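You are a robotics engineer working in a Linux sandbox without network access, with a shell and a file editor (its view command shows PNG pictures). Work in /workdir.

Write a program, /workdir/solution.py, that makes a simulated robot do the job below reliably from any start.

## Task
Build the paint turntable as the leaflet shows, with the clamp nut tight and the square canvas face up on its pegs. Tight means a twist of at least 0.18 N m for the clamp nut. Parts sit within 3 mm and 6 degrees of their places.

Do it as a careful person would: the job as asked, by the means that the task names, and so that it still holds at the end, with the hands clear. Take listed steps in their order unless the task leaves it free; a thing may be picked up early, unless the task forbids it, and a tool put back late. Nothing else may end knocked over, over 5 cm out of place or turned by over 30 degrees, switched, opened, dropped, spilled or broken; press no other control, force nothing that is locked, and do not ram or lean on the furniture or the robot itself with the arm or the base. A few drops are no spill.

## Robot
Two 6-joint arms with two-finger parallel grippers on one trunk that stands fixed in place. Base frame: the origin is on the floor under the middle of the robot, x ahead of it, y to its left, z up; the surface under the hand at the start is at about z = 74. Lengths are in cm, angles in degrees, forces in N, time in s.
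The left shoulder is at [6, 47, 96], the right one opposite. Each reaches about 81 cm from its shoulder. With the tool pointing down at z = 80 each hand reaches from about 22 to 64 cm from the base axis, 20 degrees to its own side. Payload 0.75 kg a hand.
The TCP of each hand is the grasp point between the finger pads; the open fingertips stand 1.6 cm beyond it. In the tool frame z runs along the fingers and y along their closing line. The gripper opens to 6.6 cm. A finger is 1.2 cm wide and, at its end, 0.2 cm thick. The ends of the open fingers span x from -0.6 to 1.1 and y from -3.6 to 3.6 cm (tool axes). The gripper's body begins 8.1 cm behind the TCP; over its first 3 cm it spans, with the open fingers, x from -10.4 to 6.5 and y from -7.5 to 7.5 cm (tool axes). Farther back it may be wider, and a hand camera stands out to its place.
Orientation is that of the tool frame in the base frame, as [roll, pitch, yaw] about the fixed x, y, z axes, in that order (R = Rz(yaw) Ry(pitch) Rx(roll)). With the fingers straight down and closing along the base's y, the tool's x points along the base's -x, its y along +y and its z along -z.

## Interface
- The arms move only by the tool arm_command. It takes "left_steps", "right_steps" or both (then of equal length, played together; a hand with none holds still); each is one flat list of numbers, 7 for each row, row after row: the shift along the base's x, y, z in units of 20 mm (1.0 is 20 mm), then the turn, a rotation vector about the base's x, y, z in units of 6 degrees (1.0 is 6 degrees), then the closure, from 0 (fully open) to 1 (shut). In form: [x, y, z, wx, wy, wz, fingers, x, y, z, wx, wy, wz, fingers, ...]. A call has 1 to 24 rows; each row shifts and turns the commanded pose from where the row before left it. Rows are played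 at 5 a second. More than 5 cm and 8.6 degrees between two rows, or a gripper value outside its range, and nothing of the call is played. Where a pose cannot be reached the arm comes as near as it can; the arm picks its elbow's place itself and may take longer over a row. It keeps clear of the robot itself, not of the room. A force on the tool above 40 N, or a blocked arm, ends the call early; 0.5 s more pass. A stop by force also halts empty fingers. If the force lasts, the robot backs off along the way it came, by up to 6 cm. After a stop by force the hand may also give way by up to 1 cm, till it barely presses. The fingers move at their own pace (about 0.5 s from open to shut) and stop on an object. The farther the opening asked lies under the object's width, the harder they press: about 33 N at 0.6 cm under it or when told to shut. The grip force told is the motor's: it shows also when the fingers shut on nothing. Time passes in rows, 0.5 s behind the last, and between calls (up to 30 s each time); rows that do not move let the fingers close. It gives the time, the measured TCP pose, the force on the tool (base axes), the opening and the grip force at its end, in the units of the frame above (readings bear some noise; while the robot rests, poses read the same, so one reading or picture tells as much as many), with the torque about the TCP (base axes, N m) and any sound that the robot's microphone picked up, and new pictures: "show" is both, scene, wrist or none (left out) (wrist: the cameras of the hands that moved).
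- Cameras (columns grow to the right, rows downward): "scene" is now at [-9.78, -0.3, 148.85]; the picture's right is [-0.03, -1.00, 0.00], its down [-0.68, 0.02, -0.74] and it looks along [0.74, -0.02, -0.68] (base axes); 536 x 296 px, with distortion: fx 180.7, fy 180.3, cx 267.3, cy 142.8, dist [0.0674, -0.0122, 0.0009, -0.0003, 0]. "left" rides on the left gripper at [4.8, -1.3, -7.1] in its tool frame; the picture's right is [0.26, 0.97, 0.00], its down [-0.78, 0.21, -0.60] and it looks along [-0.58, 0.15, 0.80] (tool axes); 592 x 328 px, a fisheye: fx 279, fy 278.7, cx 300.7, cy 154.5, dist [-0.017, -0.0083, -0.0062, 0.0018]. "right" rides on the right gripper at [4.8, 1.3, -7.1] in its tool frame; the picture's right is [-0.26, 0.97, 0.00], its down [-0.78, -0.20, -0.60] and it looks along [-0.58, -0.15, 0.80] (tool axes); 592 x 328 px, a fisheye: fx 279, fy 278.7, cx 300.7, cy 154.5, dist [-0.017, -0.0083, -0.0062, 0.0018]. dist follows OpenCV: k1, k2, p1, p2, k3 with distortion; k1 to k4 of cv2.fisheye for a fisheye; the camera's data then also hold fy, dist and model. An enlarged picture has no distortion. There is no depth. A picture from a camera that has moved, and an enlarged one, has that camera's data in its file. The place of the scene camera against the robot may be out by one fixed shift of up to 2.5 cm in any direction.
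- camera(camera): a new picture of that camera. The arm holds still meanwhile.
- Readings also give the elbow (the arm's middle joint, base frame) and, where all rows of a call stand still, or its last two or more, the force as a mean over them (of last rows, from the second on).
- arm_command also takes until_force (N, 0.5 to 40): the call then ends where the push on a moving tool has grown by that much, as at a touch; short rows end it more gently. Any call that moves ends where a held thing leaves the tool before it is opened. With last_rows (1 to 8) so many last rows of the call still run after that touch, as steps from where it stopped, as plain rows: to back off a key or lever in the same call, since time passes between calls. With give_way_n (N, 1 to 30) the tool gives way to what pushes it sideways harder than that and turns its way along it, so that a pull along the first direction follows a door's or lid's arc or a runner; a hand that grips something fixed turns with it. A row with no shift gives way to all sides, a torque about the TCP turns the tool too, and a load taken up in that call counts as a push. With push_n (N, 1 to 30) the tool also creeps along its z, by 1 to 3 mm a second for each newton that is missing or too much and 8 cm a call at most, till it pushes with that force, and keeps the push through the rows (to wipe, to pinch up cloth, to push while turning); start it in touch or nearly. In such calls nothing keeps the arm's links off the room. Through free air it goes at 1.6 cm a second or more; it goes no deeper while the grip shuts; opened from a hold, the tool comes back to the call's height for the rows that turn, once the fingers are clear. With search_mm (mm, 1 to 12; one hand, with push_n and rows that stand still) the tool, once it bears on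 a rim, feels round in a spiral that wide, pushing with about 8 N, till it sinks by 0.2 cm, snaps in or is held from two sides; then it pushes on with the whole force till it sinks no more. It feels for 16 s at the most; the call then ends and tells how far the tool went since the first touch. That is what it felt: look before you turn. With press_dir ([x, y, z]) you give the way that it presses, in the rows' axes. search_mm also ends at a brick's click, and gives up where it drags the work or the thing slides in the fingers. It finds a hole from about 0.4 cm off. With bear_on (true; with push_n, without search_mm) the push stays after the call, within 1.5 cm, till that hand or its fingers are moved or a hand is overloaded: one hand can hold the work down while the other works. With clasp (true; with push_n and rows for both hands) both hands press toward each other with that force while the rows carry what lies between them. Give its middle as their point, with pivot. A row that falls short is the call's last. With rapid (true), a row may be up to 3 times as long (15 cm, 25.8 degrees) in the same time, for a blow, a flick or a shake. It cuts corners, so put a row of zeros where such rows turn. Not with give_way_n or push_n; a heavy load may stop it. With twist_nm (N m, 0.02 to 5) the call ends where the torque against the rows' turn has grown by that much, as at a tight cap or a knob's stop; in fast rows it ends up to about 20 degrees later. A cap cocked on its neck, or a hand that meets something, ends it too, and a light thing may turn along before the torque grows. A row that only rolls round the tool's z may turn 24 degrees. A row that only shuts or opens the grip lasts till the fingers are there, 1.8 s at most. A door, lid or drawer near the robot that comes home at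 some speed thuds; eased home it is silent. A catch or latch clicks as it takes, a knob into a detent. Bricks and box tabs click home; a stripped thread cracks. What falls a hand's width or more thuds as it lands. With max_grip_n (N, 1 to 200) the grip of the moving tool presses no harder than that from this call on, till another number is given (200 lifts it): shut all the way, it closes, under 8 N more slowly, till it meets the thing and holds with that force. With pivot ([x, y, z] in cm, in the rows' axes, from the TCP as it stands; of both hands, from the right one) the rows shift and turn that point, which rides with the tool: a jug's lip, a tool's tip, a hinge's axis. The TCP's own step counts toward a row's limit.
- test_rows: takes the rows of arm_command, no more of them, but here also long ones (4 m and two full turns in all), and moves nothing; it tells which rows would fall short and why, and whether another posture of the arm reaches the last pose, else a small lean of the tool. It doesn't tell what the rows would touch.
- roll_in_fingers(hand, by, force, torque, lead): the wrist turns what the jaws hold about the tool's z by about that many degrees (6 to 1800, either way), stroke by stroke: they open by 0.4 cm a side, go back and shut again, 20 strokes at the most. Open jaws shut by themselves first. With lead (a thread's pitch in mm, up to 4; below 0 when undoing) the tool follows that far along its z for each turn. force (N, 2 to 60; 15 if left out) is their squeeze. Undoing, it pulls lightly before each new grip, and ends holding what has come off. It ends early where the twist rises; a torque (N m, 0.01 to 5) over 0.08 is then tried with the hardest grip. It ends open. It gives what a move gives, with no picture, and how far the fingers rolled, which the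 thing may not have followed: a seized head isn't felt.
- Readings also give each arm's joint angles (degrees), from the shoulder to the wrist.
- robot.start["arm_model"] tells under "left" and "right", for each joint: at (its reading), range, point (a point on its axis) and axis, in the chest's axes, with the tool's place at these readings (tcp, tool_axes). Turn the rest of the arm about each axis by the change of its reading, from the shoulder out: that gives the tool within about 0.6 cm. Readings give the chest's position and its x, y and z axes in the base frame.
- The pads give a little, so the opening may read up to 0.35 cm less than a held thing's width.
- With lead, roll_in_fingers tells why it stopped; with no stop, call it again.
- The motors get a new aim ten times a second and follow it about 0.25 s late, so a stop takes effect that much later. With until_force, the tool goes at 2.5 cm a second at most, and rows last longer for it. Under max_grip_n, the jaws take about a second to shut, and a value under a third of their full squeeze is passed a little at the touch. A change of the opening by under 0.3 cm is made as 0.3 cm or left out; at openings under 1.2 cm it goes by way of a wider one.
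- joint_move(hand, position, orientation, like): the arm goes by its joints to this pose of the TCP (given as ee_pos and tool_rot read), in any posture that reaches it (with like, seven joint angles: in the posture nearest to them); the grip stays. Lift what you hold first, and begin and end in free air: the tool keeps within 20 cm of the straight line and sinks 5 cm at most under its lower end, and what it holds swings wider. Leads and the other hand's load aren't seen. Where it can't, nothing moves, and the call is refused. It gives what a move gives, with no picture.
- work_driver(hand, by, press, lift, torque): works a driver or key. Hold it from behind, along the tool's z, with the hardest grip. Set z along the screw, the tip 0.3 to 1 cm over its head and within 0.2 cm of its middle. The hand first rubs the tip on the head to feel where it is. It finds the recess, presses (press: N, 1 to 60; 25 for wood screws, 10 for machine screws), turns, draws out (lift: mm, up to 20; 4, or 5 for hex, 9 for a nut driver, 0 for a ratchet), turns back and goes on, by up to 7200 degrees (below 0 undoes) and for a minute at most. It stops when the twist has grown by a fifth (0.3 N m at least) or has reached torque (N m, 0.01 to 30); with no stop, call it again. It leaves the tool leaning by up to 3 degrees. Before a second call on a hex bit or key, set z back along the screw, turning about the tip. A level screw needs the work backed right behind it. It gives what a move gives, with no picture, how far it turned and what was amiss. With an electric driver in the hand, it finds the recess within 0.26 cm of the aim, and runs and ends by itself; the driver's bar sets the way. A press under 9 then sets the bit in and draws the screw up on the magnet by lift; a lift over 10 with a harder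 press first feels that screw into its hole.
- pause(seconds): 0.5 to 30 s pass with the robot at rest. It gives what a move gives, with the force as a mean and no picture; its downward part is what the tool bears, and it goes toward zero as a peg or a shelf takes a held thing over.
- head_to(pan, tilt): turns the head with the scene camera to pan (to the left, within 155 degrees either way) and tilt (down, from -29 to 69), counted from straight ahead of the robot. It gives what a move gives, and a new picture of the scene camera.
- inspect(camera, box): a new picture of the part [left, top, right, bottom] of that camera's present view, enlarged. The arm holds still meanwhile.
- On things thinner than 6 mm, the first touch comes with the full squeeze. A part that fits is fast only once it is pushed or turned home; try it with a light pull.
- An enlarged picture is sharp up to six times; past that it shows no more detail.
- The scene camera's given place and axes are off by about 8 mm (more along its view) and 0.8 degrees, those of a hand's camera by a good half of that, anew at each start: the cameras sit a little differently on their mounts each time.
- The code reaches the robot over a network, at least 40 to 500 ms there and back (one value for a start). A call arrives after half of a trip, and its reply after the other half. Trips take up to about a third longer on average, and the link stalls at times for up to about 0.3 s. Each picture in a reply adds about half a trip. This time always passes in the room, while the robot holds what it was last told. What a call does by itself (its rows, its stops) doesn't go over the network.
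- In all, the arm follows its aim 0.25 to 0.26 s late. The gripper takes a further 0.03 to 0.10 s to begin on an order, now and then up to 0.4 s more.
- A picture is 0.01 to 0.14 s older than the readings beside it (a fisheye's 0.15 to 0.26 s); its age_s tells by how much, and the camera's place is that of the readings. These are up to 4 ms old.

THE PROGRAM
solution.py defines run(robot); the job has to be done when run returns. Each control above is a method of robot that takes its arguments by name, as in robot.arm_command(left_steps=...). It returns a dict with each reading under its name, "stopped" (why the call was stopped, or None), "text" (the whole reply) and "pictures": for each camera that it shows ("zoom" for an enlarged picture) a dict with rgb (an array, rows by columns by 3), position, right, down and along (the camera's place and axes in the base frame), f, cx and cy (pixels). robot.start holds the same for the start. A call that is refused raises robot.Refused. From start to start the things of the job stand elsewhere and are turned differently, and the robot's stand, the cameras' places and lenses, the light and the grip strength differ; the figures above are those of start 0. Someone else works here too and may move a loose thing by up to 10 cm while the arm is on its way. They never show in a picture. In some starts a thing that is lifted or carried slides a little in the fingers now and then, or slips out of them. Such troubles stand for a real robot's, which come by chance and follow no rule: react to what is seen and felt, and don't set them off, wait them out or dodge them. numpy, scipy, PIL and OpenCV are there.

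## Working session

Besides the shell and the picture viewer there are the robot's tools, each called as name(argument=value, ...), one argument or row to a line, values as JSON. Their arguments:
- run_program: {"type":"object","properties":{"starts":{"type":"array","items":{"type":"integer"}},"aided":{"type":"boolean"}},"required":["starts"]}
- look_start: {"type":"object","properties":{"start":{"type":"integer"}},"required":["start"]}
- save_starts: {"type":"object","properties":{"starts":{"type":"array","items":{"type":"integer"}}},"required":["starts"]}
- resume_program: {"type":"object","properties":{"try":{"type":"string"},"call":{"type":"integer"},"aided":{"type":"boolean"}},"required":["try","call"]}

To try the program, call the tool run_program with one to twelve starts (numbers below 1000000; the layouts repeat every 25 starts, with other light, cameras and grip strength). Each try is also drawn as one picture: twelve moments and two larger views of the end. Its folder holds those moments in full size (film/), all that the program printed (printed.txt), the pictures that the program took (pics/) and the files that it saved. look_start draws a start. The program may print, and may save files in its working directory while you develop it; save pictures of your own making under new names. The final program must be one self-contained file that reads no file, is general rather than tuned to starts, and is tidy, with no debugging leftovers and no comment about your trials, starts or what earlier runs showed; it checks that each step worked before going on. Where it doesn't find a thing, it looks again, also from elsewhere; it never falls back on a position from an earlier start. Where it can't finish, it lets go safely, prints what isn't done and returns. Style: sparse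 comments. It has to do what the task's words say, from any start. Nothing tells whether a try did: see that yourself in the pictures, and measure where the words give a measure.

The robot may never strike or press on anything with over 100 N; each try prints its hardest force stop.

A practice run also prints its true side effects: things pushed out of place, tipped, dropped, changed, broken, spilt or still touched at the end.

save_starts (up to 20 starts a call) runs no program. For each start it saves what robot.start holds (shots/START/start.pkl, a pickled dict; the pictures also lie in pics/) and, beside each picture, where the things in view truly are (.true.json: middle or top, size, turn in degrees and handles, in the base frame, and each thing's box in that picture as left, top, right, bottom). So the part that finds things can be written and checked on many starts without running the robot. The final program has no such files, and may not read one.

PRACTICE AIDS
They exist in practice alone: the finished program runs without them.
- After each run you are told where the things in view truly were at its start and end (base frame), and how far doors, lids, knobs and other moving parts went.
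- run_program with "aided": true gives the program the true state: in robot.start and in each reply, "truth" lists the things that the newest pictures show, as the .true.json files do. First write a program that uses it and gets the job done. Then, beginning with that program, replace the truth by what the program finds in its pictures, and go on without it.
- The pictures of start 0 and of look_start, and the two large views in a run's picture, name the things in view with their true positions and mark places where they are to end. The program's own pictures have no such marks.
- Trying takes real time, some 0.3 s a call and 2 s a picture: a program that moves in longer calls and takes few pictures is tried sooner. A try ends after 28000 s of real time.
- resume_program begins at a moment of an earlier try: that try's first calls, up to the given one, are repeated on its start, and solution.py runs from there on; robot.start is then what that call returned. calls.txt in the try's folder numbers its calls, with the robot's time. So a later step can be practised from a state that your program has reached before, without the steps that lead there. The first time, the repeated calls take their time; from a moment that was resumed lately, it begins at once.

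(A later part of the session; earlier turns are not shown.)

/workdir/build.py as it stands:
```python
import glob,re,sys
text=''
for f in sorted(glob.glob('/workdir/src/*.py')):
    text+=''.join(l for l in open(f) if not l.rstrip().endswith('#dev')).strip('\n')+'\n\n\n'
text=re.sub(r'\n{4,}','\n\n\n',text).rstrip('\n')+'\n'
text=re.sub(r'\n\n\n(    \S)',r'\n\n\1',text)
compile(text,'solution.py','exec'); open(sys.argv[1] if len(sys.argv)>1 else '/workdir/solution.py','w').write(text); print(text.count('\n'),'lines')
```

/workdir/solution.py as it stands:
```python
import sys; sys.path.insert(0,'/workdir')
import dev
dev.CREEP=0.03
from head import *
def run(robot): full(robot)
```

```bash
cd /workdir && python build.py && python tools/names.py solution.py | head -20; wc -l solution.py; grep -n "truth\|open(\|#dev\|CREEP" solution.py | head -20; head -60 solution.py; free -m
```

```text
2537 lines
unused local out_way in edges
unused local side in post_model
unused local way in post_model
unused local headings in __init__
unused local now in slopes
unused local blade in shape
unused local points in room
unused local places in travel
unused local eye in sight_station
unused local board in misses
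unused local zeros in misses
unused local plan in loose_in
unused local upright in leaning_panel
unused local poses in leaning_panel
unused local shifts in leaning_panel
unused local rest in spot
unused local slant in snatch
unused local cost in rake
unused local arm in shoves
unused local tool in shoves
2537 solution.py
926:    """One arm, moved in true poses: `zero` holds what its joint readings lack of the truth."""
2181:CANVAS_LEVEL, CREEP = FLANGE + ARM_HEIGHT - PIN + SHOULDER, 0.23
2301:        if np.linalg.norm(miss) > CREEP and abs(miss[1]) > CREEP / 2.5:
"""Builds the paint turntable. Lengths are in cm, angles in radians unless named otherwise."""
import collections
import copy
import itertools

import cv2
import numpy as np
from scipy.optimize import least_squares
from scipy.spatial import ConvexHull
from scipy.spatial.transform import Rotation

DEG = np.pi / 180
EX, EY, EZ = np.eye(3)
TABLE, BOARD = 74.0, 74.9


class Trouble(Exception):
    """A step did not work."""


def first(option):
    return option[0]


# ---------------------------------------------------------------- rigid motions

def unit(v):
    v = np.asarray(v, float)
    return v / np.maximum(np.linalg.norm(v, axis=-1, keepdims=True), 1e-12)


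def turn(vector):
    return cv2.Rodrigues(np.asarray(vector, float))[0]


def rotvec(R):
    return Rotation.from_matrix(R).as_rotvec()


def pose(p=(0, 0, 0), R=None):
    T = np.eye(4)
    T[:3, 3] = p
    if R is not None:
        T[:3, :3] = R
    return T


def inv(T):
    return pose(-T[:3, :3].T @ T[:3, 3], T[:3, :3].T)


def apply(T, points):
    return np.asarray(points, float) @ T[:3, :3].T + T[:3, 3]


def spin(angle):
    return pose(R=turn(EZ * angle))


def shifted(T, d):
               total        used        free      shared  buff/cache   available
Mem:            3984         337        3686          13         169        3647
Swap:              0           0           0
```

run_program(
  starts=[20,21,22,23,24,103],
  aided=false,
)

```text
start 20: the program ran to its end; ended at 1614 s after 795 calls; force stops 0; side effects: none; picture: runs/079_start20/film.png
truly, at the start (base frame, cm): thrust bearing middle [49.6, 16.1, 75.4], turned 99.0 degrees; turntable hub middle [44.7, 23.6, 77.5], turned 0.0 degrees; turntable arm middle [54.6, 36.4, 75.5], turned 97.0 degrees; turntable arm middle [61.8, 26.0, 75.5], turned -90.0 degrees; thick washer middle [54.6, 17.9, 75.1], turned -110.0 degrees; canvas peg middle [36.1, 23.4, 76.0], turned -157.0 degrees; canvas peg middle [33.2, 7.0, 76.2], turned 93.0 degrees; canvas peg middle [66.3, 24.5, 77.0], turned -121.0 degrees; canvas peg middle [62.4, 13.5, 77.0], turned -82.0 degrees; square canvas middle [50.8, -41.6, 82.5], turned -90.0 degrees; splash wall middle [50.8, -21.9, 80.4], turned 0.0 degrees; splash wall middle [50.8, -26.4, 80.4], turned 0.0 degrees; splash wall middle [50.8, -30.9, 80.4], turned 0.0 degrees; splash wall middle [50.8, -35.4, 80.4], turned 0.0 degrees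; clamp nut middle [41.9, 38.5, 75.5], turned 66.0 degrees; turntable base middle [50.8, -4.0, 77.2], turned -90.0 degrees
truly, at the end (base frame, cm): thrust bearing middle [50.8, -4.0, 77.2], turned 38.0 degrees; turntable hub middle [50.8, -4.0, 80.3], turned 57.0 degrees; turntable arm middle [50.8, -4.0, 80.8], turned -119.0 degrees; turntable arm middle [50.8, -4.0, 80.8], turned 151.0 degrees; thick washer middle [50.8, -4.0, 81.6], turned 28.0 degrees; canvas peg middle [36.1, 23.4, 76.0], turned -157.0 degrees; canvas peg middle [56.4, -7.0, 82.4], turned -132.0 degrees; canvas peg middle [47.7, -9.6, 82.4], turned 43.0 degrees; canvas peg middle [53.8, 1.7, 82.4], turned 110.0 degrees; square canvas middle [50.8, -41.6, 82.5], turned -90.0 degrees; splash wall middle [50.8, -21.8, 80.4], turned 0.0 degrees; splash wall middle [50.8, -26.3, 80.4], turned 0.0 degrees; splash wall middle [50.8, -30.8, 80.4], turned 0.0 degrees; splash wall middle [50.8, -35.3, 80.4], turned 0.0 degrees; clamp nut middle [50.8, -4.0, 82.5], turned -66.0 degrees
Setback: the thrust bearing is not where it was
Setback: the peg is out of reach
Setback: the peg is out of reach
Setback: the peg is out of reach
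Setback: the peg is out of reach
Setback: the peg is out of reach
Setback: the peg is out of reach
Setback: the peg is out of reach
Setback: the peg is out of reach
Setback: the peg is out of reach
Not done: the pegs are not all in; the canvas is not on its pegs; the far wall is not in; the right wall is not in; the left wall is not in; the near wall is not in; the canvas is not in the middle.

start 21: the program ran to its end; ended at 1483 s after 849 calls; force stops 0; side effects: none; picture: runs/079_start21/film.png
truly, at the start (base frame, cm): thrust bearing middle [33.3, 37.1, 75.2], turned 56.0 degrees; turntable hub middle [47.7, 26.7, 77.5], turned -52.0 degrees; turntable arm middle [54.8, 26.0, 75.5], turned -90.0 degrees; turntable arm middle [65.8, 29.4, 75.5], turned -128.0 degrees; thick washer middle [50.5, 34.1, 75.1], turned -113.0 degrees; canvas peg middle [49.3, 13.8, 77.0], turned -170.0 degrees; canvas peg middle [61.0, 16.2, 77.0], turned -177.0 degrees; canvas peg middle [65.3, 18.3, 77.0], turned -126.0 degrees; canvas peg middle [40.9, 39.8, 77.0], turned 85.0 degrees; square canvas middle [50.8, -41.6, 82.5], turned -90.0 degrees; splash wall middle [50.8, -21.9, 80.4], turned 0.0 degrees; splash wall middle [50.8, -26.4, 80.4], turned 0.0 degrees; splash wall middle [50.8, -30.9, 80.4], turned 0.0 degrees; splash wall middle [50.8, -35.4, 80.4], turned 0.0 degrees; clamp nut middle [55.9, 39.1, 75.5], turned 111.0 degrees; turntable base middle [50.8, -4.0, 77.2], turned -90.0 degrees
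truly, at the end (base frame, cm): thrust bearing middle [50.8, -4.0, 77.2], turned 179.0 degrees; turntable hub middle [50.8, -4.0, 80.3], turned 130.0 degrees; turntable arm middle [50.8, -4.0, 80.8], turned 44.0 degrees; turntable arm middle [50.8, -4.0, 80.8], turned -46.0 degrees; thick washer middle [50.8, -4.0, 81.6], turned -54.0 degrees; canvas peg middle [55.2, -8.5, 82.4], turned -61.0 degrees; canvas peg middle [55.4, 0.5, 82.4], turned 51.0 degrees; canvas peg middle [46.3, 0.6, 82.4], turned -140.0 degrees; canvas peg middle [46.2, -8.4, 82.4], turned 156.0 degrees; square canvas middle [50.8, -4.1, 84.4], turned 179.0 degrees; splash wall middle [50.8, 8.9, 81.6], turned 0.0 degrees; splash wall middle [38.1, -4.1, 81.6], turned 90.0 degrees; splash wall middle [50.9, -16.7, 81.6], turned 0.0 degrees; splash wall middle [63.7, -3.9, 81.6], turned 90.0 degrees; clamp nut middle [50.8, -4.0, 82.5], turned -103.0 degrees
The turntable is built.

start 22: the program ran to its end; ended at 1538 s after 916 calls; force stops 0; side effects: none; picture: runs/079_start22/film.png
truly, at the start (base frame, cm): thrust bearing middle [28.1, 23.6, 75.1], turned 6.0 degrees; turntable hub middle [49.1, 27.7, 77.5], turned 149.0 degrees; turntable arm middle [54.6, 11.7, 75.5], turned -4.0 degrees; turntable arm middle [63.4, 18.4, 75.4], turned -176.0 degrees; thick washer middle [41.8, 4.2, 75.1], turned 70.0 degrees; canvas peg middle [46.0, 16.3, 77.0], turned -88.0 degrees; canvas peg middle [36.5, 8.2, 77.0], turned 175.0 degrees; canvas peg middle [61.0, 6.6, 77.0], turned -134.0 degrees; canvas peg middle [43.3, 21.4, 77.0], turned 114.0 degrees; square canvas middle [45.8, -51.6, 82.5], turned -90.0 degrees; splash wall middle [45.8, -31.9, 80.4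], turned 0.0 degrees; splash wall middle [45.8, -36.4, 80.4], turned 0.0 degrees; splash wall middle [45.8, -40.9, 80.4], turned 0.0 degrees; splash wall middle [45.8, -45.4, 80.4], turned 0.0 degrees; clamp nut middle [38.5, 20.6, 75.5], turned -87.0 degrees; turntable base middle [45.8, -14.0, 77.2], turned -90.0 degrees
truly, at the end (base frame, cm): thrust bearing middle [45.8, -14.0, 77.2], turned 136.0 degrees; turntable hub middle [45.8, -14.0, 80.3], turned -139.0 degrees; turntable arm middle [45.8, -14.0, 80.8], turned -135.0 degrees; turntable arm middle [45.8, -14.0, 80.8], turned 135.0 degrees; thick washer middle [45.8, -14.0, 81.6], turned -123.0 degrees; canvas peg middle [50.3, -9.6, 82.4], turned -120.0 degrees; canvas peg middle [50.3, -18.5, 82.4], turned 125.0 degrees; canvas peg middle [41.2, -18.5, 82.4], turned -88.0 degrees; canvas peg middle [41.3, -9.5, 82.4], turned 134.0 degrees; square canvas middle [45.8, -14.0, 84.4], turned -180.0 degrees; splash wall middle [33.1, -14.0, 81.6], turned 90.0 degrees; splash wall middle [45.8, -1.3, 81.6], turned 0.0 degrees; splash wall middle [45.8, -26.8, 81.6], turned 0.0 degrees; splash wall middle [58.7, -14.1, 81.6], turned 90.0 degrees; clamp nut middle [45.8, -14.0, 82.5], turned 141.0 degrees
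The turntable is built.

start 23: the program ran to its end; ended at 1668 s after 946 calls; force stops 0; side effects: none; picture: runs/079_start23/film.png
truly, at the start (base frame, cm): thrust bearing middle [39.3, 14.7, 75.4], turned 5.0 degrees; turntable hub middle [46.9, 25.6, 77.5], turned -149.0 degrees; turntable arm middle [54.7, 29.1, 75.5], turned 97.0 degrees; turntable arm middle [68.1, 32.8, 75.4], turned 34.0 degrees; thick washer middle [67.2, 22.7, 75.1], turned -96.0 degrees; canvas peg middle [47.8, 16.8, 77.0], turned 22.0 degrees; canvas peg middle [43.8, 28.2, 76.1], turned 160.0 degrees; canvas peg middle [32.9, 27.0, 76.1], turned -166.0 degrees; canvas peg middle [32.8, 13.5, 76.1], turned -125.0 degrees; square canvas middle [50.8, -41.6, 82.5], turned -90.0 degrees; splash wall middle [50.8, -21.9, 80.4], turned 0.0 degrees; splash wall middle [50.8, -26.4, 80.4], turned 0.0 degrees; splash wall middle [50.8, -30.9, 80.4], turned 0.0 degrees; splash wall middle [50.8, -35.4, 80.4], turned 0.0 degrees; clamp nut middle [63.5, 14.9, 75.5], turned -91.0 degrees; turntable base middle [50.8, -4.0, 77.2], turned -90.0 degrees
truly, at the end (base frame, cm): thrust bearing middle [50.7, -4.1, 77.2], turned 45.0 degrees; turntable hub middle [50.7, -4.1, 80.3], turned 133.0 degrees; turntable arm middle [50.8, -4.1, 80.8], turned 46.0 degrees; turntable arm middle [50.7, -4.1, 80.8], turned 137.0 degrees; thick washer middle [50.8, -4.0, 81.6], turned 61.0 degrees; canvas peg middle [55.2, 0.5, 82.4], turned -55.0 degrees; canvas peg middle [46.1, 0.3, 82.4], turned -159.0 degrees; canvas peg middle [46.3, -8.7, 82.4], turned 31.0 degrees; canvas peg middle [55.4, -8.4, 82.4], turned 109.0 degrees; square canvas middle [50.6, -4.2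, 84.4], turned -178.0 degrees; splash wall middle [50.7, 8.8, 81.6], turned 0.0 degrees; splash wall middle [37.9, -4.1, 81.6], turned 90.0 degrees; splash wall middle [50.8, -16.8, 81.6], turned 0.0 degrees; splash wall middle [63.7, -4.0, 81.6], turned 90.0 degrees; clamp nut middle [50.7, -4.1, 82.5], turned 94.0 degrees
Setback: the left arm was stopped: stopped in row 5 (left hand): the held thing left the tool; the commanded pose is now the measured one
Setback: the peg is not where it was
Not done: a wall has left its place.

start 24: the program ran to its end; ended at 1464 s after 816 calls; force stops 0; side effects: none; picture: runs/079_start24/film.png
truly, at the start (base frame, cm): thrust bearing middle [30.6, 9.0, 75.4], turned -171.0 degrees; turntable hub middle [62.7, 18.6, 77.5], turned -136.0 degrees; turntable arm middle [49.8, 21.0, 75.5], turned -90.0 degrees; turntable arm middle [42.9, 18.7, 75.5], turned -70.0 degrees; thick washer middle [63.1, 25.3, 75.0], turned -66.0 degrees; canvas peg middle [28.1, 17.9, 76.1], turned -6.0 degrees; canvas peg middle [54.3, 16.6, 77.0], turned -22.0 degrees; canvas peg middle [29.2, 27.5, 77.0], turned -44.0 degrees; canvas peg middle [42.7, 30.5, 77.0], turned 180.0 degrees; square canvas middle [45.8, -46.5, 82.5], turned -90.0 degrees; splash wall middle [45.8, -26.8, 80.4], turned 0.0 degrees; splash wall middle [45.8, -31.3, 80.4], turned 0.0 degrees; splash wall middle [45.8, -35.8, 80.4], turned 0.0 degrees; splash wall middle [45.8, -40.3, 80.4], turned 0.0 degrees; clamp nut middle [47.7, 35.5, 75.4], turned 137.0 degrees; turntable base middle [45.8, -9.0, 77.2], turned -90.0 degrees
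truly, at the end (base frame, cm): turntable hub middle [45.8, -9.0, 80.3], turned 130.0 degrees; turntable arm middle [45.8, -9.0, 80.8], turned -137.0 degrees; turntable arm middle [45.8, -9.0, 80.8], turned 134.0 degrees; thick washer middle [45.8, -9.0, 81.6], turned 107.0 degrees; canvas peg middle [50.4, -4.6, 82.4], turned -37.0 degrees; canvas peg middle [41.1, -13.4, 82.4], turned 131.0 degrees; canvas peg middle [50.2, -13.6, 82.4], turned -17.0 degrees; canvas peg middle [41.4, -4.3, 82.4], turned -151.0 degrees; square canvas middle [45.8, -9.0, 84.4], turned 179.0 degrees; splash wall middle [33.1, -8.9, 81.6], turned 90.0 degrees; splash wall middle [45.8, 3.9, 81.6], turned 0.0 degrees; splash wall middle [45.9, -21.7, 81.6], turned 0.0 degrees; splash wall middle [58.7, -9.1, 81.6], turned 90.0 degrees; clamp nut middle [45.8, -9.0, 82.5], turned 145.0 degrees
The turntable is built.

start 103: the program ran to its end; ended at 1332 s after 812 calls; force stops 0; side effects: none; picture: runs/079_start103/film.png
truly, at the start (base frame, cm): thrust bearing middle [35.3, 16.0, 75.4], turned -90.0 degrees; turntable hub middle [23.9, 36.0, 77.5], turned -177.0 degrees; turntable arm middle [43.0, 21.5, 75.5], turned 108.0 degrees; turntable arm middle [54.5, 32.8, 75.5], turned -115.0 degrees; thick washer middle [23.0, 12.8, 74.8], turned -106.0 degrees; canvas peg middle [42.7, 34.5, 77.0], turned -121.0 degrees; canvas peg middle [28.5, 16.5, 77.0], turned 93.0 degrees; canvas peg middle [36.4, 29.8, 77.0], turned 82.0 degrees; canvas peg middle [39.7, 43.4, 75.1], turned 169.0 degrees; square canvas middle [40.8, -41.6, 82.5], turned -90.0 degrees; splash wall middle [40.8, -21.9, 80.4], turned 0.0 degrees; splash wall middle [40.8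, -26.4, 80.4], turned 0.0 degrees; splash wall middle [40.8, -30.9, 80.4], turned 0.0 degrees; splash wall middle [40.8, -35.4, 80.4], turned 0.0 degrees; clamp nut middle [54.8, 18.9, 75.5], turned 147.0 degrees; turntable base middle [40.8, -4.0, 77.2], turned -90.0 degrees
truly, at the end (base frame, cm): thrust bearing middle [40.8, -4.1, 77.2], turned -29.0 degrees; turntable hub middle [40.8, -4.1, 80.3], turned -141.0 degrees; turntable arm middle [40.8, -4.1, 80.8], turned -137.0 degrees; turntable arm middle [40.8, -4.1, 80.8], turned 134.0 degrees; thick washer middle [40.7, -4.1, 81.6], turned -133.0 degrees; canvas peg middle [45.2, -8.7, 82.4], turned 29.0 degrees; canvas peg middle [45.4, 0.3, 82.4], turned -23.0 degrees; canvas peg middle [36.2, -8.5, 82.4], turned 170.0 degrees; canvas peg middle [36.4, 0.6, 82.4], turned -70.0 degrees; square canvas middle [40.7, -4.2, 84.4], turned 179.0 degrees; splash wall middle [53.5, -4.0, 81.6], turned 90.0 degrees; splash wall middle [27.9, -4.1, 81.6], turned 90.0 degrees; splash wall middle [40.8, 8.7, 81.6], turned 0.0 degrees; splash wall middle [40.8, -16.8, 81.6], turned 0.0 degrees; clamp nut middle [40.8, -4.1, 82.5], turned -50.0 degrees
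The turntable is built.
```

```bash
cd /workdir && cp solution.py tmp/sol_079.py && ls runs/079_start20 runs/079_start23 && cat runs/079_start20/printed.txt && wc -l src/*.py
```

```text
runs/079_start20:
calls.txt
film
film.png
pics
printed.txt
solution.py

runs/079_start23:
calls.txt
film
film.png
pics
printed.txt
solution.py
Setback: the thrust bearing is not where it was
Setback: the peg is out of reach
Setback: the peg is out of reach
Setback: the peg is out of reach
Setback: the peg is out of reach
Setback: the peg is out of reach
Setback: the peg is out of reach
Setback: the peg is out of reach
Setback: the peg is out of reach
Setback: the peg is out of reach
Not done: the pegs are not all in; the canvas is not on its pegs; the far wall is not in; the right wall is not in; the left wall is not in; the near wall is not in; the canvas is not in the middle.
   112 src/a_geom.py
   169 src/b_solid.py
   195 src/c_models.py
   170 src/d_vision.py
   172 src/d_wfind.py
   213 src/e_arm.py
   106 src/f_hand.py
   211 src/g_bench.py
   373 src/h_handle.py
   342 src/i_build.py
   138 src/j_nut.py
   172 src/k_panels.py
   193 src/l_job.py
  2566 total
```

View /workdir/runs/079_start20/film.png

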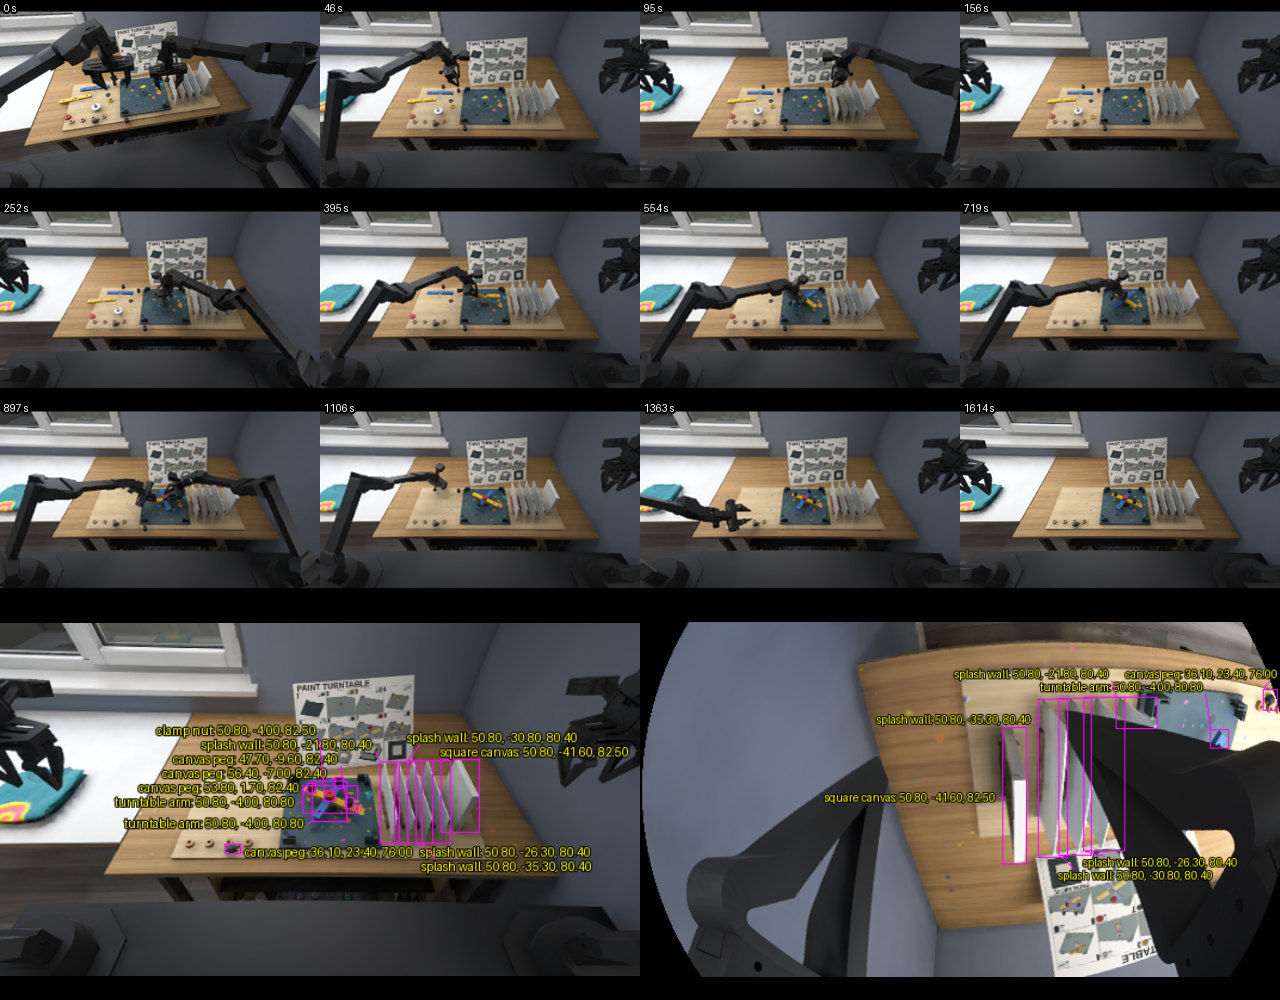

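```bash
cd /workdir && ls -l --time-style=full-iso runs/079_start20/film.png runs/079_start23/film.png runs/079_start103/film.png; cat src/h_handle.py
```

```text
-rw-r--r-- 1 agent agent 1223172 1970-01-01 00:00:00.000000000 +0000 runs/079_start103/film.png
-rw-r--r-- 1 agent agent 1239265 1970-01-01 00:00:00.000000000 +0000 runs/079_start20/film.png
-rw-r--r-- 1 agent agent 1248938 1970-01-01 00:00:00.000000000 +0000 runs/079_start23/film.png
# ---------------------------------------------------------------- taking and setting down

SOFT_GRIP, LIGHT_GRIP = 9, 2


def retreat(tool, kind=None):
    """The way by which a hand comes and goes, so that its camera keeps the part in view."""
    return -tool[:3, 2] if kind is CANVAS else unit(EZ - 2 * tool[:3, 2])


class Handler(Bench):
    """Finds loose parts, takes them and sets them down."""

    def blinds(self):
        """What may hide a loose part from a camera."""
        return Group([(PLATFORM_MODEL, pose()), (LEAFLET_MODEL, self.leaflet)]
                     + self.fixed_bodies()[1:] + self.rotor_bodies()
                     + [(thing.kind.solid, thing.T) for thing in self.things if thing.kind not in LOOSE])

    def wanted(self, kind):
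        return kind.count - sum(thing.kind is kind for thing in self.on_base + self.on_rotor)

    def found(self, kind):
        """The known parts of a kind that are still to be built in; a stray one comes before all others."""
        things = [thing for thing in self.things if thing.kind is kind]
        return [thing for thing in things if thing.stray] or things

    def loose_in(self, view, centre, halves, kinds):
        plan = Plan(view, centre, halves, self.ground, self.blinds())
        return [thing for kind in kinds if self.wanted(kind) for thing in plan.find(kind, 6 + kind.count)
                if not any(kind is ghost.kind and np.linalg.norm(thing.middle - ghost.middle) < 2 for ghost in self.ghosts)]

    def survey(self, rows=(12, 42)):
        """Finds the loose parts from the head."""
        self.park()
        found = []
        for x, y in itertools.product((-10, 12), rows):
            centre, halves = apply(self.ground.board, [x, y, 0]), np.array([14, 19])
            view = self.overview(centre + Block(np.r_[-halves, -1], np.r_[halves, 3]).corners)
            found += self.loose_in(view, centre, halves, LOOSE)
        self.things = [thing for thing in self.things if thing.kind not in LOOSE] + sort_out(found, self.wanted, view)

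    def hover(self, hand, point, distance=7.0):
        """Brings a hand to where its camera looks down at a point."""
        for lean in range(10, 70, 8):
            T = pose(point, tool_axes(heading(point - hand.shoulder), lean * DEG))
            T = shifted(T, retreat(T) * distance)
            if hand.strain(hand.joints(T)) < 0.6 and self.room(hand, [hand.joints(T)], hand.shape(OPENING), self.bodies())[0][0] > 1:
                break
        self.park(self.other(hand))
        hand.closure = 0.0
        self.travel(hand, T)

    def hunt(self, kind):
        """Looks all over the table for a missing part, first from the head and then from the hands."""
        self.survey((-48, -18, 12, 42))
        for x, y in ((-14, 44), (-14, 24), (6, 44), (6, 24), (-10, 4), (8, 4), (-12, -16), (8, -16)):
            if self.found(kind):
                return
            hand, centre = self.left if y > 0 else self.right, apply(self.ground.board, [x, y, 0])
            try:
                self.hover(hand, centre, 19)
            except Trouble:
                continue
            view = hand.look()
            self.things += sort_out([thing for thing in self.loose_in(view, centre, np.array([14, 14]), [kind])
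                                     if thing.score > 0.3 and not mistaken(thing, self.things, view)], self.wanted, view)

    def leaning_panel(self, views, kind):
        """The wall or canvas about the rack that best explains the edges which the known panels leave over."""
        rack, screen = self.ground.board @ pose([0, -29, 0]), Group(self.lying() + self.fixed_bodies())
        for view, (solid, T) in itertools.product(views, self.lying() + [(BOARD_MODEL, self.ground.board)]):
            T = Fit([view], solid, T, [0.3] * 3 + [0.02] * 3, (8, 4), screen=screen).T
            for uv in Trace(view, solid, T, 1, screen).uv:
                cv2.circle(view.blind, np.rint(uv).astype(int), 3, 1, -1)
        upright = pose([0, -CANVAS_HEIGHT / 2, CANVAS_HALF], RACKED_CANVAS[:3, :3]) if kind is CANVAS else pose()
        poses = [rack @ pose(EZ * z, turn(EX * tilt * DEG)) @ upright for z in (0, 1.5) for tilt in range(-72, 73, 4)]
        shifts = (lattice(0.25, 2.7, 15, 0) * [3, 1, 1]) @ rack[:3, :3].T
        found = []
        for start in [T for view in views for T in search(view, kind.solid, poses, shifts, 3, 10)]:
            T = Fit(views, kind.solid, start, [1, 1, 0.6, 0.1, 0.1, 0.1], (12, 8, 5), screen=screen).T
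            fits = [Fit([view], kind.solid, T, [0.2] * 3 + [0.005] * 3, (6, 4), screen=screen) for view in views]
            found.append(Thing(kind, T, np.mean([(fit.score - 0.3) * fit.seen for fit in fits])))
        return max(found, key=lambda thing: thing.score)

    def hunt_panel(self, kind):
        """Looks for a wall or the canvas that has slipped: back in a free slot of the rack, or else leaning there."""
        board = self.ground.board
        for slot in RACKED_WALLS[::-1] if kind is WALL else [RACKED_CANVAS]:
            thing = Thing(kind, board @ slot)
            if all(abs((thing.middle - other.middle) @ board[:3, 1]) > 2 for other in self.things if other.kind not in LOOSE):
                self.hover(self.right, thing.middle + [-5, 0, 5], 12)
                if self.spot_racked(self.right.look(), thing, 8) and thing.score > 0.5:
                    self.things.append(thing)
                    return
        views = []
        for y in (-36, -22):
            self.hover(self.right, apply(board, [-6, y, 8]), 17)
            views.append(self.right.look())
        self.park()
        views.append(self.overview(apply(board, Block((-20, -50, 0), (20, -12, 15)).corners)))
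        for k, view in enumerate(views): keep(view, f'{self.robot.n}_lean{k}')  #dev
        thing = self.leaning_panel(views, kind)
        print('leaning', thing.middle, thing.score, show(offset(thing.T, pose())))  #dev
        self.things += [thing] * bool(thing.score > 0.13)

    def spot(self, view, thing, scope):
        """Looks for a part within `scope` of where it was, and notes where it is."""
        kind = thing.kind
        self.last_view = view  #dev
        if thing.stray:
            return True
        if kind not in LOOSE:
            return self.spot_racked(view, thing, scope)
        halves = np.full(2, scope + kind.radius + 2.5)
        plan = Plan(view, thing.middle, halves, self.ground, self.blinds(), 0.08 if scope < 4 and not kind.long else 0.12)
        rest = [known for known in self.things if known is not thing]
        found = [other for other in plan.find(kind, 4 if scope < 4 else 9) + [plan.track(thing, 0.8)]
                 if np.linalg.norm(other.middle - thing.middle) < max(scope, 4.5 * kind.long) and other.score > 0.25
                 and not mistaken(other, rest, view) and all(np.linalg.norm(other.middle - known.middle) > 1.5 for known in rest)]
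        if found:
            best = max(found, key=lambda other: other.score - 0.03 * np.linalg.norm(other.middle - thing.middle))
            thing.T, thing.score = kind.nearest(best.T, thing.T), best.score
        return bool(found)

    def spot_racked(self, view, thing, scope):
        screen = Group([(other.kind.solid, other.T) for other in self.things if other is not thing and other.kind not in LOOSE])
        shifts = lattice(0.2, scope, 0.5, 0.3) @ self.ground.board[:3, :3].T
        starts = [thing.T] + search(view, thing.kind.solid, [thing.T], shifts, 2, 3, screen)
        foot = pose([*thing.middle[:2], BOARD], self.ground.board[:3, :3])
        sigma = play(foot, thing.T, [1, 0.25, 0.2, 0.04, 0.01, 0.015])
        fit = max((Fit([view], thing.kind.solid, T, sigma, (6, 3), thing.T, screen) for T in starts), key=lambda f: f.score)
        if fit.score > 0.35:
            thing.T, thing.score = fit.T, fit.score
        return fit.score > 0.35

    def ways(self, hand, kind, T, opening, grasps=None, without=None, by=0.0):
        """For each grasp the cost and the tool pose of the best way to apply it to a part at T, the turntable turned `by`."""
        tools = [T @ S @ G for G in grasps or kind.grasps for S in kind.turns]
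        cost = np.array([1.5 * (1 + tool[2, 2]) if tool[2, 2] < 0.1 else np.inf for tool in tools])
        for i in np.flatnonzero(np.isfinite(cost)):
            q = hand.joints(tools[i])
            cost[i] += 3 * hand.strain(q) + 0.1 * abs(q[5]) if hand.strain(q) <= self.most_strain else np.inf
            cost[i] += sum(2 for B in self.blunders if np.linalg.norm(offset(tools[i], B) / np.repeat([3, 25 * DEG], 3)) < 1)
        shape, standing = hand.shape(min(kind.width + opening, OPENING)), self.standing()
        floors = [body for body in standing if body[0] in (TABLE_MODEL, BOARD_MODEL, PLATE_MODEL)]
        built = [body for body in standing if body[0] not in (TABLE_MODEL, BOARD_MODEL, PLATE_MODEL)]
        built += self.rotor_bodies(by)
        for up, back in ((0, 0), (0, 2.5), (4.5, 0), (0, 2.8 if kind is CANVAS else 6), (2.2, 0)):
            rows = cost.reshape(-1, len(kind.turns))
            rows[rows > rows.min(1, keepdims=True) + (2.5 if up or back else 1e3)] = np.inf
            some = np.flatnonzero(np.isfinite(cost))
            if not len(some):
                break
            postures = [hand.joints(shifted(tools[i], up * EZ + back * retreat(tools[i], kind))) for i in some]
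            low, spare, free = self.room(hand, postures, shape, floors * (not up), built + [(kind.solid, T)] * (not up), self.lying(without))
            cost[some] += 6 * ramp(low, 0.04, -0.12) + 0.5 * ramp(spare, 0.7, 0) + 2.5 * ramp(free, 1.1, 0.1) ** 2
            strained = np.array([hand.strain(q) for q in postures]) > self.most_strain
            cost[some[(np.minimum(spare, low) < -0.12) | (free < 0.1) | strained]] = np.inf
        rows = cost.reshape(-1, len(kind.turns))
        return rows.min(1), [tools[i * len(kind.turns) + k] for i, k in enumerate(rows.argmin(1))]

    def pick(self, hand, thing, G):
        """Takes a part with grasp G. Returns False if the part turns out not to be where it was thought to be."""
        kind = thing.kind
        for distance, scope in ((7.0, 3.0), (2.5, 1.2)):
            options = [(*self.ways(hand, kind, thing.T, opening, [G], thing), opening) for opening in (1.2, 2.0)]
            cost, (tool,), opening = min(options, key=lambda option: option[0][0] - 0.3 * option[2])
            if np.isinf(cost[0]):
                return False
            hand.closure = 1 - min(kind.width + opening, OPENING) / OPENING
            self.travel(hand, shifted(tool, retreat(tool, kind) * distance))
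            before, wide = thing.T, hand.look() if scope > 2 or kind.long else None
            near = wide if kind.long else hand.look(thing.middle + lattice(1, 1, 1, 0) * (scope + kind.radius + 1))
            if not (self.spot(near, thing, scope) or self.spot(wide or hand.look(), thing, 13)):
                self.things.remove(thing)
                self.ghosts += [thing] * (not kind.long)
                raise Trouble(f"the {kind.name} is not where it was")
            if np.linalg.norm(thing.T[:3, 3] - before[:3, 3]) > scope or angle_between(thing.T[:3, 2], before[:3, 2]) > 0.2 + 0.07 * scope:
                return False
            for other in self.things:
                if scope > 2 and other is not thing and other.kind in LOOSE and np.linalg.norm(other.middle - thing.middle) < 12:
                    self.spot(wide, other, 1.5)
        tool = thing.T @ inv(before) @ tool
        hand.go(shifted(tool, 0.1 * EZ), step=1.2)
        hand.settle(tool, 0.15, weight=(1, 1, 1.5, 1, 1, 1), tries=5)
        if hand.T[2, 3] < tool[2, 3] + 0.45:
            hand.fingers(0, SOFT_GRIP)
        if hand.closure < 1 or not hand.gripping(kind.width):
            self.blunders.append(tool)
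            self.things = [other for other in self.things if other is not thing or kind in LOOSE]
            hand.fingers(kind.width + opening)
            hand.go(shifted(hand.T, retreat(tool, kind) * 6), step=1.5)
            raise Trouble(f"the fingers missed the {kind.name}")
        hand.fingers(0)
        self.things.remove(thing)
        hand.held = Thing(kind, inv(G))
        self.lift(hand, 4.5)
        self.check_load(hand, [self.load_view(hand)], askew=30 * DEG * hand.crooked())
        return True

    def lift(self, hand, by):
        hand.follow([self.raised(hand, hand.T, hand.T[2, 3] + z) for z in np.arange(1.5, by + 0.1, 1.5)])

    def let_go(self, hand, opening=0.9):
        kind, hand.held = hand.held.kind, None
        hand.fingers(kind.width + opening)
        hand.go(shifted(hand.T, retreat(hand.T, kind) * (2.8 if kind is CANVAS else 4.5)), step=1.5, free=False)

    def put_down(self, hand, goal, tool):
        """Sets the held part down on the ground."""
        kind = hand.held.kind
        self.travel(hand, shifted(self.aimed(hand, goal, tool), (3 if kind in LOOSE else 4.5) * EZ))
        self.check_load(hand, [self.load_view(hand)], askew=7 * DEG * hand.crooked())
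        tool = self.aimed(hand, goal)
        hand.go(shifted(tool, 0.25 * EZ), step=1.2)
        hand.settle(shifted(tool, 0.03 * EZ), 0.1, weight=(0.3, 0.3, 1, 1.5, 1.5, 0.5), tries=4, free=False)
        T = hand.T @ hand.held.T
        if kind in LOOSE:
            R = swing(T[:3, 2], max((R[:, 2] for R in kind.rests), key=lambda axis: axis @ T[:3, 2])) @ T[:3, :3]
            T = self.ground.dropped(kind, pose(apply(T, kind.middle) - R @ kind.middle, R))
        self.things.append(Thing(kind, T))
        self.let_go(hand, 0.9 + hand.crooked())

    def load_view(self, hand):
        return hand.look(None if hand.held.kind.long else apply(hand.T @ hand.held.T, hand.held.kind.solid.bounds.corners * 1.3))

    def check_load(self, hand, views, screen=(), aside=0.04, askew=0.0):
        """Measures how the held part sits in the fingers; it may be off their middle by `aside` and their faces by `askew`."""
        kind, T, views = hand.held.kind, hand.T @ hand.held.T, [view.whole for view in views]
        if not hand.gripping(kind.width):
            hand.held = None
            raise Trouble(f"the {kind.name} slipped out of the fingers")
        screen = Group(hand.finger_bodies() + list(screen))
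        body = Squashed(kind.solid, min((hand.gap + 0.18) / kind.width, 1)) if kind is WASHER else kind.solid
        pad = hand.T @ pose([0.2, 0, 1.1])
        slide, pivot = (1.3, 57 * DEG) if kind in ARMS else (0.7, 17 * DEG)
        starts = [pad @ pose(R=turn(way)) @ inv(pad) @ T for way in lattice(8 * DEG, askew, 17 * DEG if askew else pivot, askew)]
        shifts = lattice(0.2 if askew else 0.1, slide, aside, slide) @ pad[:3, :3].T
        starts = [T] + search(views[0], body, starts, shifts, int(views[0].f[0] / 150) + 1, 6 if kind in ARMS else 3, screen)
        sigma = play(pad, T, [0.4, aside, 0.4, 0.025 + askew, 0.2, 0.025 + askew])
        fit = max((Fit(views, body, S, sigma, (int(views[0].f[0] / 70) + 4, 4), T, screen) for S in starts),
                  key=lambda f: f.evidence if kind in ARMS else f.score)
        hand.held = Thing(kind, inv(hand.T) @ fit.T, fit.score)
        self.last_view = views[-1]  #dev
        return fit.score

    def check_base(self, hand, views):
        """Measures the base's pose as this hand finds it."""
        body = Group(self.fixed_parts())
        screen = Group(hand.load() + self.rotor_bodies())
        starts = [self.base] + search(views[0], body, [self.anchor], lattice(0.15, 0.3, 0.3, 0.3), 3, 2, screen)
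        sigma = [0.3, 0.3, 0.3, 0.012, 0.012, 0.012]
        fit = max((Fit(views[:1], body, T, sigma, (8, 4), self.anchor, screen) for T in starts), key=lambda f: f.score)
        if fit.score < 0.25:
            raise Trouble("the base is not where it was")
        if fit.score > 0.4:
            self.ground.base = Fit(views, body, fit.T, sigma, (8, 4), self.anchor, screen).T if len(views) > 1 else fit.T
        return fit.score

    def base_view(self, margin=0.0):
        view = self.overview(apply(self.anchor, Block((-15 - margin, -15 - margin, 0), (15 + margin, 15 + margin, 14)).corners))
        view.screen = Group([body for hand in self.hands for body in hand.bodies(hand.T, hand.gap) + [hand.forearm()]])
        return view

    def align_head(self):
        """Makes the head's close pictures agree with the hands on the base's place."""
        self.anchor = self.base
        fit = Fit([self.base_view()], Group(self.fixed_parts()), self.anchor, [0.5, 0.5, 0.5, 0.003, 0.003, 0.01], (6, 3, 3),
                  screen=Group(self.rotor_bodies()))
        if fit.score > 0.5:
            self.head = self.anchor @ inv(fit.T) @ self.head

    def witness(self):
        """A close picture from the head, by which the base is found anew."""
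        body = Group(self.fixed_parts())
        for scope, step, turns in ((0.6, 0.15, [0]), (12, 0.4, range(-30, 31, 3))):
            view = self.base_view(scope)
            screen = Group(self.left.load() + self.right.load() + self.rotor_bodies() + self.lying())
            starts = search(view, body, [self.anchor @ spin(a * DEG) for a in turns], lattice(step, scope, scope, 0), 2, 3, screen)
            fit = max((Fit([view], body, T, [0.5, 0.5, 0.01, 0.0005, 0.0005, 0.02], (5, 3), screen=screen) for T in starts),
                      key=lambda f: f.score)
            print('witness %.2f' % fit.score, fit.count, show(offset(fit.T, self.anchor)))  #dev
            if fit.score > 0.5:
                self.ground.base = self.anchor = level(fit.T, BOARD)
                return view
        raise Trouble("the base is not to be seen")

    def witnesses(self):
        """Close pictures from the head and from the left hand, both placed by the base that they show."""
        place, right = apply(self.anchor, [-9, 33, 24]), self.right
        if np.linalg.norm(self.left.T[:3, 3] - place) > 3:
            self.left.closure = 0.0
            self.travel(self.left, pose(place, tool_axes(heading(self.anchor[:3, 3] - place), 15 * DEG)))
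        views = [self.witness()]
        view = self.left.look(apply(self.anchor, Block((-14, -14, 0), (14, 14, 13)).corners))
        view.whole, view.screen = view, Group(right.bodies(right.T, right.gap) + [right.forearm()])
        screen = Group(right.load() + self.rotor_bodies() + self.fixed_bodies()[len(BASE.members):] + self.lying())
        starts = search(view, BASE, [self.anchor], lattice(0.2, 0.8, 0.8, 0.8), 2, 3, screen)
        fit = max((Fit([view], BASE, T, [0.4] * 3 + [0.008] * 3, (6, 3, 3), self.anchor, screen) for T in starts), key=lambda f: f.score)
        print('left sees %.2f' % fit.score, fit.count, show(offset(fit.T, self.anchor)))  #dev
        view.T = self.anchor @ inv(fit.T) @ view.T
        return views + [view] * bool(fit.score > 0.4)

    def check_rotor(self, hand, views, scope):
        """Measures the turntable's pose, which may have turned by `scope`; a bare hub shows its turn only by its square."""
        body, T = Group(self.turning_parts()), self.base @ pose(EZ * HUB_SEAT) @ spin(heading(self.rotor[:3, 0]))
        screen = Group(hand.load() + [(HAND_MODEL, self.other(hand).T)])
        if len(self.on_rotor) == 1 and len(Trace(views[0], SQUARE_MODEL, T, 1, screen).uv) < 80:
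            scope = 0.0
        turned = [T @ spin(a) for a in lattice(3 * DEG, scope)[:, 0]]
        starts = [T] + search(views[0], body, turned, lattice(0.1, 0.11, 0.11, 0.11), int(views[0].f[0] / 200) + 1, 3, screen)
        sigma = play(T, T, [0.06, 0.06, 0.04, 0.008, 0.008, 0.5 if scope else 1e-4])
        reaches = (int(views[-1].f[0] / 100) + 4, 4)
        fit = max((Fit(views, body, S, sigma, reaches, T, screen) for S in starts), key=lambda f: f.score)
        if fit.score > 0.3:
            self.rotor = inv(self.base) @ fit.T
        self.last_view = views[-1]  #dev
        return fit.score

    def aimed(self, hand, goal, tool=None):
        """The tool pose near `tool` that brings the held part to goal."""
        return hand.held.kind.nearest(goal, (hand.T if tool is None else tool) @ hand.held.T) @ inv(hand.held.T)

    def lower(self, hand, tool, entry):
        """Eases the held part down to a tool pose, which it may first touch `entry` above it.

        The shoulder alone makes the step into touch, since the other joints would jerk the part aside.
        """
        point, kind = hand.held.T[:3, 3], hand.held.kind
        arc = jacobian(hand.shoulder, hand.joints(tool), point)[:3, 1]

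        def at(height):
            return shifted(tool, EZ * min(height, entry) + arc / arc[2] * max(height - entry, 0))

        stuck, waited, lowest = 0, 0, np.inf
        while True:
            height = -hand.error(tool, point, 1)[2]
            miss = np.linalg.norm(hand.error(at(height), point, (1, 1, 0, 0, 0, kind.lever[2] - 3)))
            if entry + 0.05 < height < entry + 0.5 and miss > (0.09 if kind.long else 0.06) and waited < 8:
                waited += 1
                hand.inch(at(max(height, entry + 0.2)), point, (1, 1, 0.3) + kind.lever)
                continue
            stuck, lowest = (0, height) if height < lowest - 0.08 else (stuck + 1, lowest)
            if height < 0.1 or stuck >= 3 + 3 * (height > entry + 0.15):
                return
            touching, free = stuck and height < entry + 0.12, height > entry + 0.4
            step = 0.3 + 0.05 * stuck * (not touching or not kind.long)
            if kind is PEG and height < entry + 0.5:
                hand.follow([hand.read - np.eye(6)[1] * (min(height, 0.3) + 0.05 * stuck) / arc[2]], free)
            elif entry - 0.1 < height < entry + 0.5 and not touching:
                hand.follow([hand.read - np.eye(6)[1] * step / arc[2]], free)
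            else:
                hand.inch(at(max(height - step, -0.15)), point, (1, 1, 1) + kind.lever, free, True)

    def press(self, hand, R, tip, goal, most):
        """Bears straight down with a point of the tool till it sinks no more. Returns its height over the point `goal`."""
        force, aside, stuck, lowest = 0.0, np.zeros(3), 0, np.inf
        while stuck < 2:
            height = apply(hand.T, tip)[2] - goal[2]
            if height < -0.5:
                break
            target = goal + EZ * max(height - 0.35, -0.4)
            hand.lean_on(pose(target + aside - R @ tip, R), -EZ * force, tip)
            short = target - apply(hand.T, tip)
            stuck, lowest = (stuck + (force >= most), lowest) if height > lowest - 0.1 else (0, height)
            force, aside = np.clip(force - 11 * short[2], 0, most), np.clip(aside + 0.6 * short * [1, 1, 0], -0.6, 0.6)
        height = apply(hand.T, tip)[2] - goal[2]
        hand.lean_on(hand.T, -EZ * force / 3, tip)
        return height
```

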